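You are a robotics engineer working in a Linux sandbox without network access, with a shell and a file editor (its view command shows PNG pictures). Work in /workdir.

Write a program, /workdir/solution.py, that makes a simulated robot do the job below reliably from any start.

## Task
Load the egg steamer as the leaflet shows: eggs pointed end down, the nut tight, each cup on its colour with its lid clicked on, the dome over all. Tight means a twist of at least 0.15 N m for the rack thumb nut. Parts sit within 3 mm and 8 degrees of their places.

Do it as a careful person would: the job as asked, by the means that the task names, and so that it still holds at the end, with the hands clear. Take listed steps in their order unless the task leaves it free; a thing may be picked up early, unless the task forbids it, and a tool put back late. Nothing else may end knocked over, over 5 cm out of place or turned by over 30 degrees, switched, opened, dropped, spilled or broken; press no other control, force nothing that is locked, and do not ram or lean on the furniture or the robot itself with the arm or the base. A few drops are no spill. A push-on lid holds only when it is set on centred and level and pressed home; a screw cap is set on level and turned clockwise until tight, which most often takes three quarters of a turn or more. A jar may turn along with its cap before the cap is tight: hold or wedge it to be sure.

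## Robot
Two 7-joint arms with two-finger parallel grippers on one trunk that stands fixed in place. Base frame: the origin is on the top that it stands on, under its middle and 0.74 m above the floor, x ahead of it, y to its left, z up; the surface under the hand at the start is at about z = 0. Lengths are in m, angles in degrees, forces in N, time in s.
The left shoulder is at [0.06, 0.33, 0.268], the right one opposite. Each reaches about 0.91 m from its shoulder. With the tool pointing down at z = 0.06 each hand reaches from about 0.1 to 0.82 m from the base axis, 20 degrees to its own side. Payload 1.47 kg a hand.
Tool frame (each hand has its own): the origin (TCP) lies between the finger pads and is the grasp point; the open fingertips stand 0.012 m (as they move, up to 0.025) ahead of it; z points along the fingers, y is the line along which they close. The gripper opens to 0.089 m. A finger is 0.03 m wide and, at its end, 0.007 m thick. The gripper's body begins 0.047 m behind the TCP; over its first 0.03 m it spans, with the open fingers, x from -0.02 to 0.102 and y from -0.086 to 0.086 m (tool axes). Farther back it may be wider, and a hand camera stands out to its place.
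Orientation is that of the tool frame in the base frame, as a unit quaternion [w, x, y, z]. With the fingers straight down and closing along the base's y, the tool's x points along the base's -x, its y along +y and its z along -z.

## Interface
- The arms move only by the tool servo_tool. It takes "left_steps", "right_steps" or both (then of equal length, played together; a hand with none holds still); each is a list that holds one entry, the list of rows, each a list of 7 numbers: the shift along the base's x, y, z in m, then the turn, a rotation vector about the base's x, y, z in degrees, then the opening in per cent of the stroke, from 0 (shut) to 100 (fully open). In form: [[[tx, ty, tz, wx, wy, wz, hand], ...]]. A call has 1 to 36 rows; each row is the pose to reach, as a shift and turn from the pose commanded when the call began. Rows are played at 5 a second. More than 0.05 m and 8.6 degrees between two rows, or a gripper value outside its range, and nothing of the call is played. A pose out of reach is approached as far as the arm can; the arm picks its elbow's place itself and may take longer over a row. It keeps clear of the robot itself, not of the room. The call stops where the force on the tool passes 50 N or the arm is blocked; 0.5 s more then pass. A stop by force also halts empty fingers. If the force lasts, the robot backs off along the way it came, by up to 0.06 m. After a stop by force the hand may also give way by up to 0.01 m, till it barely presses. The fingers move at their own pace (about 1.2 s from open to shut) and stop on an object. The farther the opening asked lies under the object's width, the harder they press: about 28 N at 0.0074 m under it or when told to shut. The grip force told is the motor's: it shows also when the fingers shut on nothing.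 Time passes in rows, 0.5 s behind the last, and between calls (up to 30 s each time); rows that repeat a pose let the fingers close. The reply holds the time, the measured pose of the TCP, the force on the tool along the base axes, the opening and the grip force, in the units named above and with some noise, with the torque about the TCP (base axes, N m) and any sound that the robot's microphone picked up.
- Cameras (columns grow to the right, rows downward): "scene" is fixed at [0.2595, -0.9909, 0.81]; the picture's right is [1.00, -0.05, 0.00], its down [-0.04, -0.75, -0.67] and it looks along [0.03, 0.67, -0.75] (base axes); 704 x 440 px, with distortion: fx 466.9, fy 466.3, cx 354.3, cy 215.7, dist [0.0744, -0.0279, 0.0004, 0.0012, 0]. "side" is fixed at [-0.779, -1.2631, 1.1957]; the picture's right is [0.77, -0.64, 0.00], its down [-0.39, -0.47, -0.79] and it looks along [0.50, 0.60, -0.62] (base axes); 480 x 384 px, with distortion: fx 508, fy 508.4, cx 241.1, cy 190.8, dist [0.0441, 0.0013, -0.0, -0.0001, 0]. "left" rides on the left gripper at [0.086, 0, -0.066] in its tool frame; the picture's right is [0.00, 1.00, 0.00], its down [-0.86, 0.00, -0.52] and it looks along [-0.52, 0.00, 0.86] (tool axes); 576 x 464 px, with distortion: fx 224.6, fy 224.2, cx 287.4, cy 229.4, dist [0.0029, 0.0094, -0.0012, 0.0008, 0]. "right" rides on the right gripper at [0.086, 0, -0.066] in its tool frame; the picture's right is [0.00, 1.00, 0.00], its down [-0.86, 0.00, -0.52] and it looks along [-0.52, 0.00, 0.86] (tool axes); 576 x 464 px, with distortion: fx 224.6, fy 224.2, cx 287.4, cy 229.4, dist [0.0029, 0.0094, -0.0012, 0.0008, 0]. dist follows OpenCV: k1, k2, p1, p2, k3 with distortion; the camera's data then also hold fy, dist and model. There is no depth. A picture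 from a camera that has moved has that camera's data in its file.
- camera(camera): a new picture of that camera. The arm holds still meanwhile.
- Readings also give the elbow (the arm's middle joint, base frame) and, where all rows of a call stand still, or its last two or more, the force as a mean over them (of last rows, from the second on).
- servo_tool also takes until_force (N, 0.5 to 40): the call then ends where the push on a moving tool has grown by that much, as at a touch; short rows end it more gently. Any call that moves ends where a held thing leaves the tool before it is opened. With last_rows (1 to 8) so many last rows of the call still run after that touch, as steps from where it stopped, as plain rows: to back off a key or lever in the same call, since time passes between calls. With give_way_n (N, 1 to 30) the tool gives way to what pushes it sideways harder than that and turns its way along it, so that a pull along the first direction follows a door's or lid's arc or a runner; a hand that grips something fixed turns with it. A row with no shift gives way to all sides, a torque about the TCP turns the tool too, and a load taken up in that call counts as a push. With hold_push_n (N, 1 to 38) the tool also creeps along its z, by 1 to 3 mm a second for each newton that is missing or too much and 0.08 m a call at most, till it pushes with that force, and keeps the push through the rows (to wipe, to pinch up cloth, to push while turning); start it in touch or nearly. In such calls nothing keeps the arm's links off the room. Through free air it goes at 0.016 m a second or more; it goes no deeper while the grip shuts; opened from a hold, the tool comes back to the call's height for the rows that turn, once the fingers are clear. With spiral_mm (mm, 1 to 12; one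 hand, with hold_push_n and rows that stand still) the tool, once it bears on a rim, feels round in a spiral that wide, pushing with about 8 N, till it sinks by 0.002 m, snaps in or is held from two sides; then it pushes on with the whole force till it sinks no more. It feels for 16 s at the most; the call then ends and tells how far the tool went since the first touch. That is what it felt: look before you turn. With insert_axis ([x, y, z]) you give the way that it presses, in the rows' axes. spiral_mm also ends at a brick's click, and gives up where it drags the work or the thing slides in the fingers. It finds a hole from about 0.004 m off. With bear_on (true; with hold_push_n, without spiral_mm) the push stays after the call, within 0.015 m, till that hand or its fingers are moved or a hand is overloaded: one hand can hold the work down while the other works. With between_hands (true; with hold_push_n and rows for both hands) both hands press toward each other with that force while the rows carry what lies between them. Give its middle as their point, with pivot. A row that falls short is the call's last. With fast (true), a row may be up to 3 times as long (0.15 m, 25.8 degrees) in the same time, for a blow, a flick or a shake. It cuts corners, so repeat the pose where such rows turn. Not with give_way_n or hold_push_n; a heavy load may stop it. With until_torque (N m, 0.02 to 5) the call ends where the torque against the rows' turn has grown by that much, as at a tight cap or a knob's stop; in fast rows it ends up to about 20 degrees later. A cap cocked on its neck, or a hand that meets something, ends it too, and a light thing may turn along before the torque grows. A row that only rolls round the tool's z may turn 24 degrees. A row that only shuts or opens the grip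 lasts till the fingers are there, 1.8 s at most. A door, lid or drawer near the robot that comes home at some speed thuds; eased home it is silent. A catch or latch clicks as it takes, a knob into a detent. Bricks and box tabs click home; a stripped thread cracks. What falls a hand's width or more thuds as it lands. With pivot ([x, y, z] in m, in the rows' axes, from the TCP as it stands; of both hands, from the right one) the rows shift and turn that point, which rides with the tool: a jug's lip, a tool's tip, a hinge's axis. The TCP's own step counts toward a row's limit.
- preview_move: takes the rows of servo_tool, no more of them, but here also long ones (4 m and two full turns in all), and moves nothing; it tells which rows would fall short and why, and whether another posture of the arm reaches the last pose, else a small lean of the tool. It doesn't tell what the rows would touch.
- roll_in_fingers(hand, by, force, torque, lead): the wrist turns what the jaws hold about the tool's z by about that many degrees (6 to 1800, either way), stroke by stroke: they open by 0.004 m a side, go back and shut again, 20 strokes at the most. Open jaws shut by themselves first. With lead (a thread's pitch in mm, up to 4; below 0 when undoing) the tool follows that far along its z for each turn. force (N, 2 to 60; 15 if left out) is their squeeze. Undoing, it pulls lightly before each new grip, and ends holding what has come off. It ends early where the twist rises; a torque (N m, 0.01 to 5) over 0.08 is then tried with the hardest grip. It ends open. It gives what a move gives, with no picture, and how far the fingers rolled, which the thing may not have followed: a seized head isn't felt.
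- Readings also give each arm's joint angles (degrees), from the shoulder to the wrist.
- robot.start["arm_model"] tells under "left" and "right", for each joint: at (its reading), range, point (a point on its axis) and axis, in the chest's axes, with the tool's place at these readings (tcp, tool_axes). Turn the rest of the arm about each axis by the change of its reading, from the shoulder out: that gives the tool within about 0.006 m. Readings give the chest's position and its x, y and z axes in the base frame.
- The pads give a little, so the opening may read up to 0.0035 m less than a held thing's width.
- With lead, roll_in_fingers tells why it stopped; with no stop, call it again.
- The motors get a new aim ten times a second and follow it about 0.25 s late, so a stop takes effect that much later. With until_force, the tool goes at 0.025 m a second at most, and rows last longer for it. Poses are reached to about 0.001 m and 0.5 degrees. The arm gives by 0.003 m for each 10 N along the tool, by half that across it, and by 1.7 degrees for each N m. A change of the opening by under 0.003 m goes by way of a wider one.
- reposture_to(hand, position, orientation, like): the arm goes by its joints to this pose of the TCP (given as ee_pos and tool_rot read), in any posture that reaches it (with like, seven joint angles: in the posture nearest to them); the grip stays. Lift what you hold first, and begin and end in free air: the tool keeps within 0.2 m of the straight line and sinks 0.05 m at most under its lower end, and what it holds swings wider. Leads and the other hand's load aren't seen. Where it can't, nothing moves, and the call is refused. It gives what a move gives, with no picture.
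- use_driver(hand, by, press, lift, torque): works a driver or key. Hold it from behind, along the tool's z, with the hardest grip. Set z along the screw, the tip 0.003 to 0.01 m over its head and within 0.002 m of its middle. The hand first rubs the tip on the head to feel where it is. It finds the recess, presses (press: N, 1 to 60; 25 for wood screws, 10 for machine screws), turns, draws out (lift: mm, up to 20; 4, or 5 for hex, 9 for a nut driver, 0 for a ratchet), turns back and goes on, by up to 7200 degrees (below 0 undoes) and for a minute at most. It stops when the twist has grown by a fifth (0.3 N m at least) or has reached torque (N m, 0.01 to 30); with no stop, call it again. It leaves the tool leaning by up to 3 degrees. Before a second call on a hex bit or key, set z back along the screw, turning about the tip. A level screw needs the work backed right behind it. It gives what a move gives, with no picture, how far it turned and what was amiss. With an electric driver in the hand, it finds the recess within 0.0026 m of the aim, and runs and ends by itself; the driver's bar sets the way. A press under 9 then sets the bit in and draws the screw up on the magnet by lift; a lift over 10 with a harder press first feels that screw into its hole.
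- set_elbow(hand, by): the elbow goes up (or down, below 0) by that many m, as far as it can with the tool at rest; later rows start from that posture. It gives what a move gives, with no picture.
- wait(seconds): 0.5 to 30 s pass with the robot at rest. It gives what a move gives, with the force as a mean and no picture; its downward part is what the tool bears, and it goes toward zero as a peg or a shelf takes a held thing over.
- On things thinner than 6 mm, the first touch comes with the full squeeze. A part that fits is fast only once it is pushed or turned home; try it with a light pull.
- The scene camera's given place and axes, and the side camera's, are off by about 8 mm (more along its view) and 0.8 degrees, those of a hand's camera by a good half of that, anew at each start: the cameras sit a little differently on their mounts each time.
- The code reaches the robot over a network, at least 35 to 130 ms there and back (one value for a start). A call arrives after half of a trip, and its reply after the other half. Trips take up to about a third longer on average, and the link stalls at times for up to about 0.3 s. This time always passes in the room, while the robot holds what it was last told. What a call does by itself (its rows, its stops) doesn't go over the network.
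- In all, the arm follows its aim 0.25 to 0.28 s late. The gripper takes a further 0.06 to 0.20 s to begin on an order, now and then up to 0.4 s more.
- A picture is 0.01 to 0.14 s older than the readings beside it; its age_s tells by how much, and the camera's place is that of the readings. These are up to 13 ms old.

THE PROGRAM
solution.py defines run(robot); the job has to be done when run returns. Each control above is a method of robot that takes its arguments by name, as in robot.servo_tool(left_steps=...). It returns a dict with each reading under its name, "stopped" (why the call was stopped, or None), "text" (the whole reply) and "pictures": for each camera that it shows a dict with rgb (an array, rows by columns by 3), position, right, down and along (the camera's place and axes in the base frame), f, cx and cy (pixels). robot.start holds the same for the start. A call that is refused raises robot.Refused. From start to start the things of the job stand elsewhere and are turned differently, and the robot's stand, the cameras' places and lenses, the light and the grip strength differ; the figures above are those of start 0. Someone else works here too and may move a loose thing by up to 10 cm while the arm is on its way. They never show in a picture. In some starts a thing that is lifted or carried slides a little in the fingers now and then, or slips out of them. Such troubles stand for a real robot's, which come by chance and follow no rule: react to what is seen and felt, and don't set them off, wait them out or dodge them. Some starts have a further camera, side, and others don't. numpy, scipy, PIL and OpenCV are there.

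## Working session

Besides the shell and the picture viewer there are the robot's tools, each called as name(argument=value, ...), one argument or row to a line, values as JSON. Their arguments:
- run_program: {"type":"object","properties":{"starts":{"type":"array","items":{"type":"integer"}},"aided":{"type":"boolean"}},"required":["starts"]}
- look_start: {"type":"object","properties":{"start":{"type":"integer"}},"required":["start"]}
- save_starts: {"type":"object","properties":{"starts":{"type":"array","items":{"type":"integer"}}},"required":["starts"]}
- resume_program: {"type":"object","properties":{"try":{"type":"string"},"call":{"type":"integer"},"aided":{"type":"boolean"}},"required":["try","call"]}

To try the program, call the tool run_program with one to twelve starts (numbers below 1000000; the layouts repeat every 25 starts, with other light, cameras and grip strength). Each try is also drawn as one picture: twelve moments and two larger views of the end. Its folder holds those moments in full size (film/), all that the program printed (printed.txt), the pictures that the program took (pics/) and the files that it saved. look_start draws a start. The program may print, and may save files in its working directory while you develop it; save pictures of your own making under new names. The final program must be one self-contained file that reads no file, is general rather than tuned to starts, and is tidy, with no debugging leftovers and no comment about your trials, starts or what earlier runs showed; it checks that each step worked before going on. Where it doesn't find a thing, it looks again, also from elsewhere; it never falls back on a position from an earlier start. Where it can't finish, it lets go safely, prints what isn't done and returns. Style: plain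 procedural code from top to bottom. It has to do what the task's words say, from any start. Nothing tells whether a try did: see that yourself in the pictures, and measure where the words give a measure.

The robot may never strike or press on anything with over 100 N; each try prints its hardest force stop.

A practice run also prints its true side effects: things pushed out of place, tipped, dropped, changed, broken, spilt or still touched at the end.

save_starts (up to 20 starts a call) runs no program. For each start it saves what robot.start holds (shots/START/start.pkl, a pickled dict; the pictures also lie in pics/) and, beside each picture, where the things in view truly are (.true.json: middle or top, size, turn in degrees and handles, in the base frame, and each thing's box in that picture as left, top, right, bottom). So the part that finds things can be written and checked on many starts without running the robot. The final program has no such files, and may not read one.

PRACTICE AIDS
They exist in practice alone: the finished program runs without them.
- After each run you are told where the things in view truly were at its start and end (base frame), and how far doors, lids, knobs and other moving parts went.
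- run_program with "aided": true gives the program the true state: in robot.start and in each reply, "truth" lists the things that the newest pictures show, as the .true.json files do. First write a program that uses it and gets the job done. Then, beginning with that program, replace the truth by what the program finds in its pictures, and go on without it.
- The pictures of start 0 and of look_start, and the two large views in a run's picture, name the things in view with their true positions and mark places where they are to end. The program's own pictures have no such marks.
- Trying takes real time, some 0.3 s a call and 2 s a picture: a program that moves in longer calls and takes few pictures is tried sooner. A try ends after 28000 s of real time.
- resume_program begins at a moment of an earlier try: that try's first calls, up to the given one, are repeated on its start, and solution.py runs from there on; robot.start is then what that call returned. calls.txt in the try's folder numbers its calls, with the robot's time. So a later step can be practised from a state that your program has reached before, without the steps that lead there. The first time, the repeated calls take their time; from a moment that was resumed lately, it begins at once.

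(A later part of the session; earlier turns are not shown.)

View /workdir/tmp/m.png

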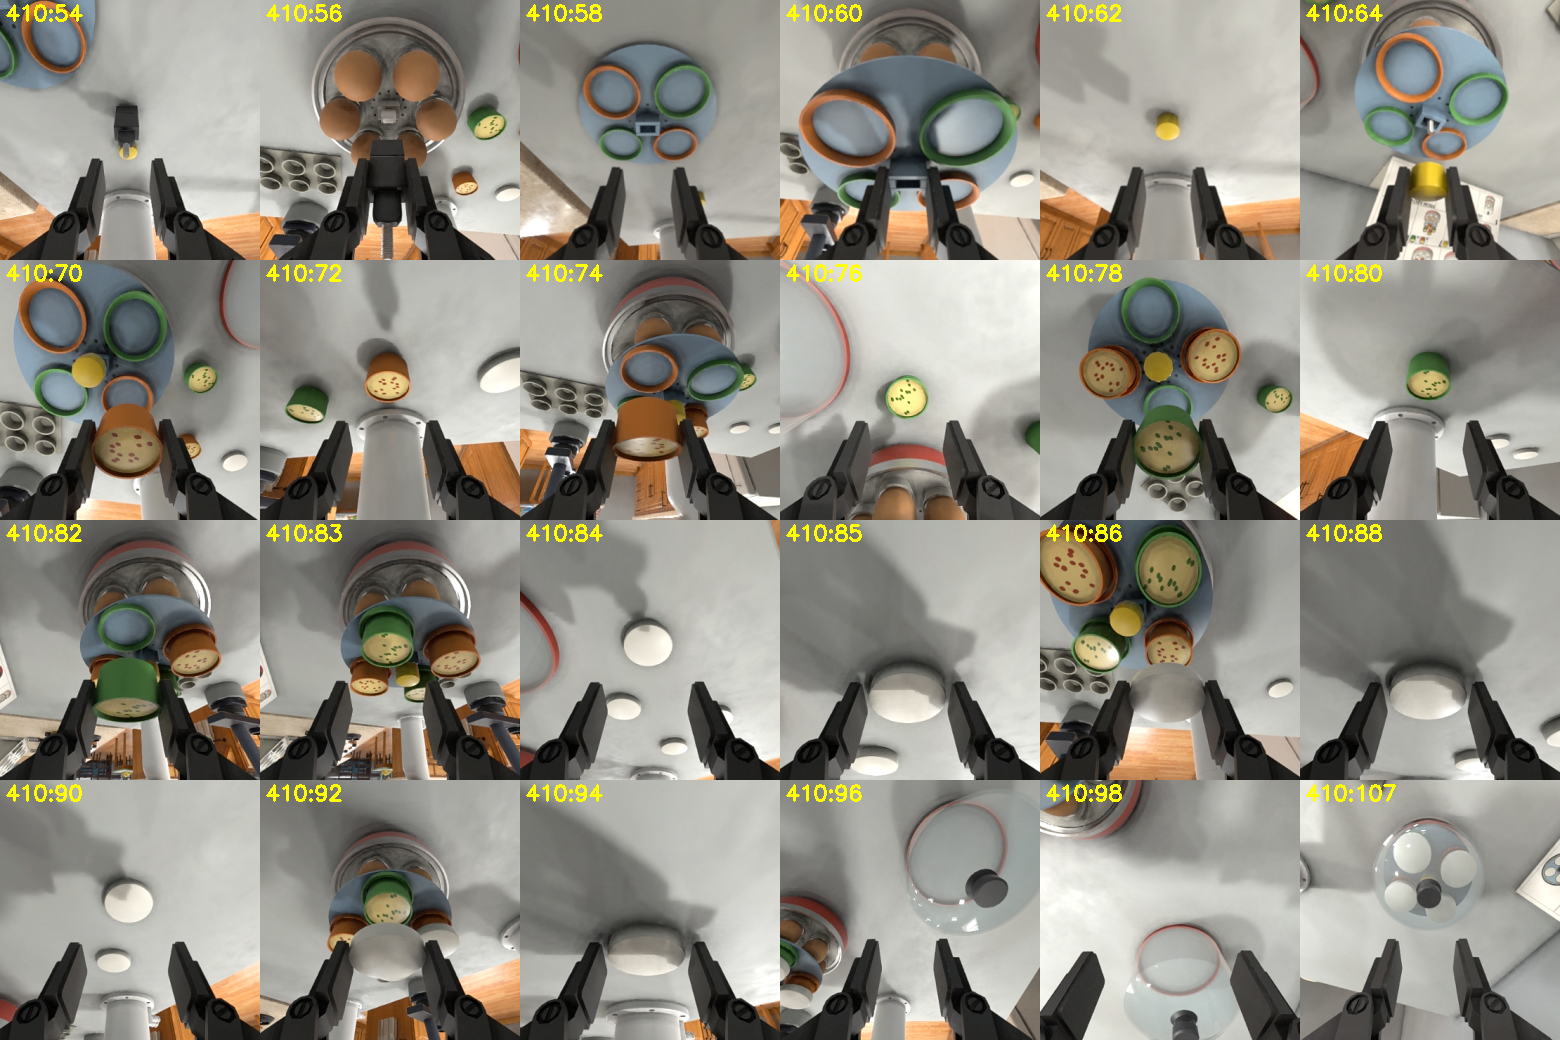

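```bash
cd /workdir && for d in runs/040_*; do echo "== $d"; cat $d/printed.txt; done; ls -d runs/* | tail -2; md5sum solution.py
```

```text
== runs/040_start314
egg rack: it slipped out of the fingers
The steamer is loaded.
== runs/040_start401
dome: it is not where it was seen last
The steamer is loaded.
== runs/040_start403
The steamer is loaded.
== runs/040_start405
cup: it is not where it was seen last
The steamer is loaded.
== runs/040_start407
cup: it is not where it was seen last
The steamer is loaded.
== runs/040_start409
cup rack: it is not where it was seen last
The steamer is loaded.
== runs/040_start410
egg: it slipped out of the fingers
dome: it is not where it was seen last
The steamer is loaded.
== runs/040_start413
The steamer is loaded.
== runs/040_start414
The steamer is loaded.
== runs/040_start418
The steamer is loaded.
== runs/040_start420
The steamer is loaded.
== runs/040_start424
The steamer is loaded.
runs/040_start420
runs/040_start424
f0bc4199aa3bbeef25d253b7d984c70c  solution.py
```

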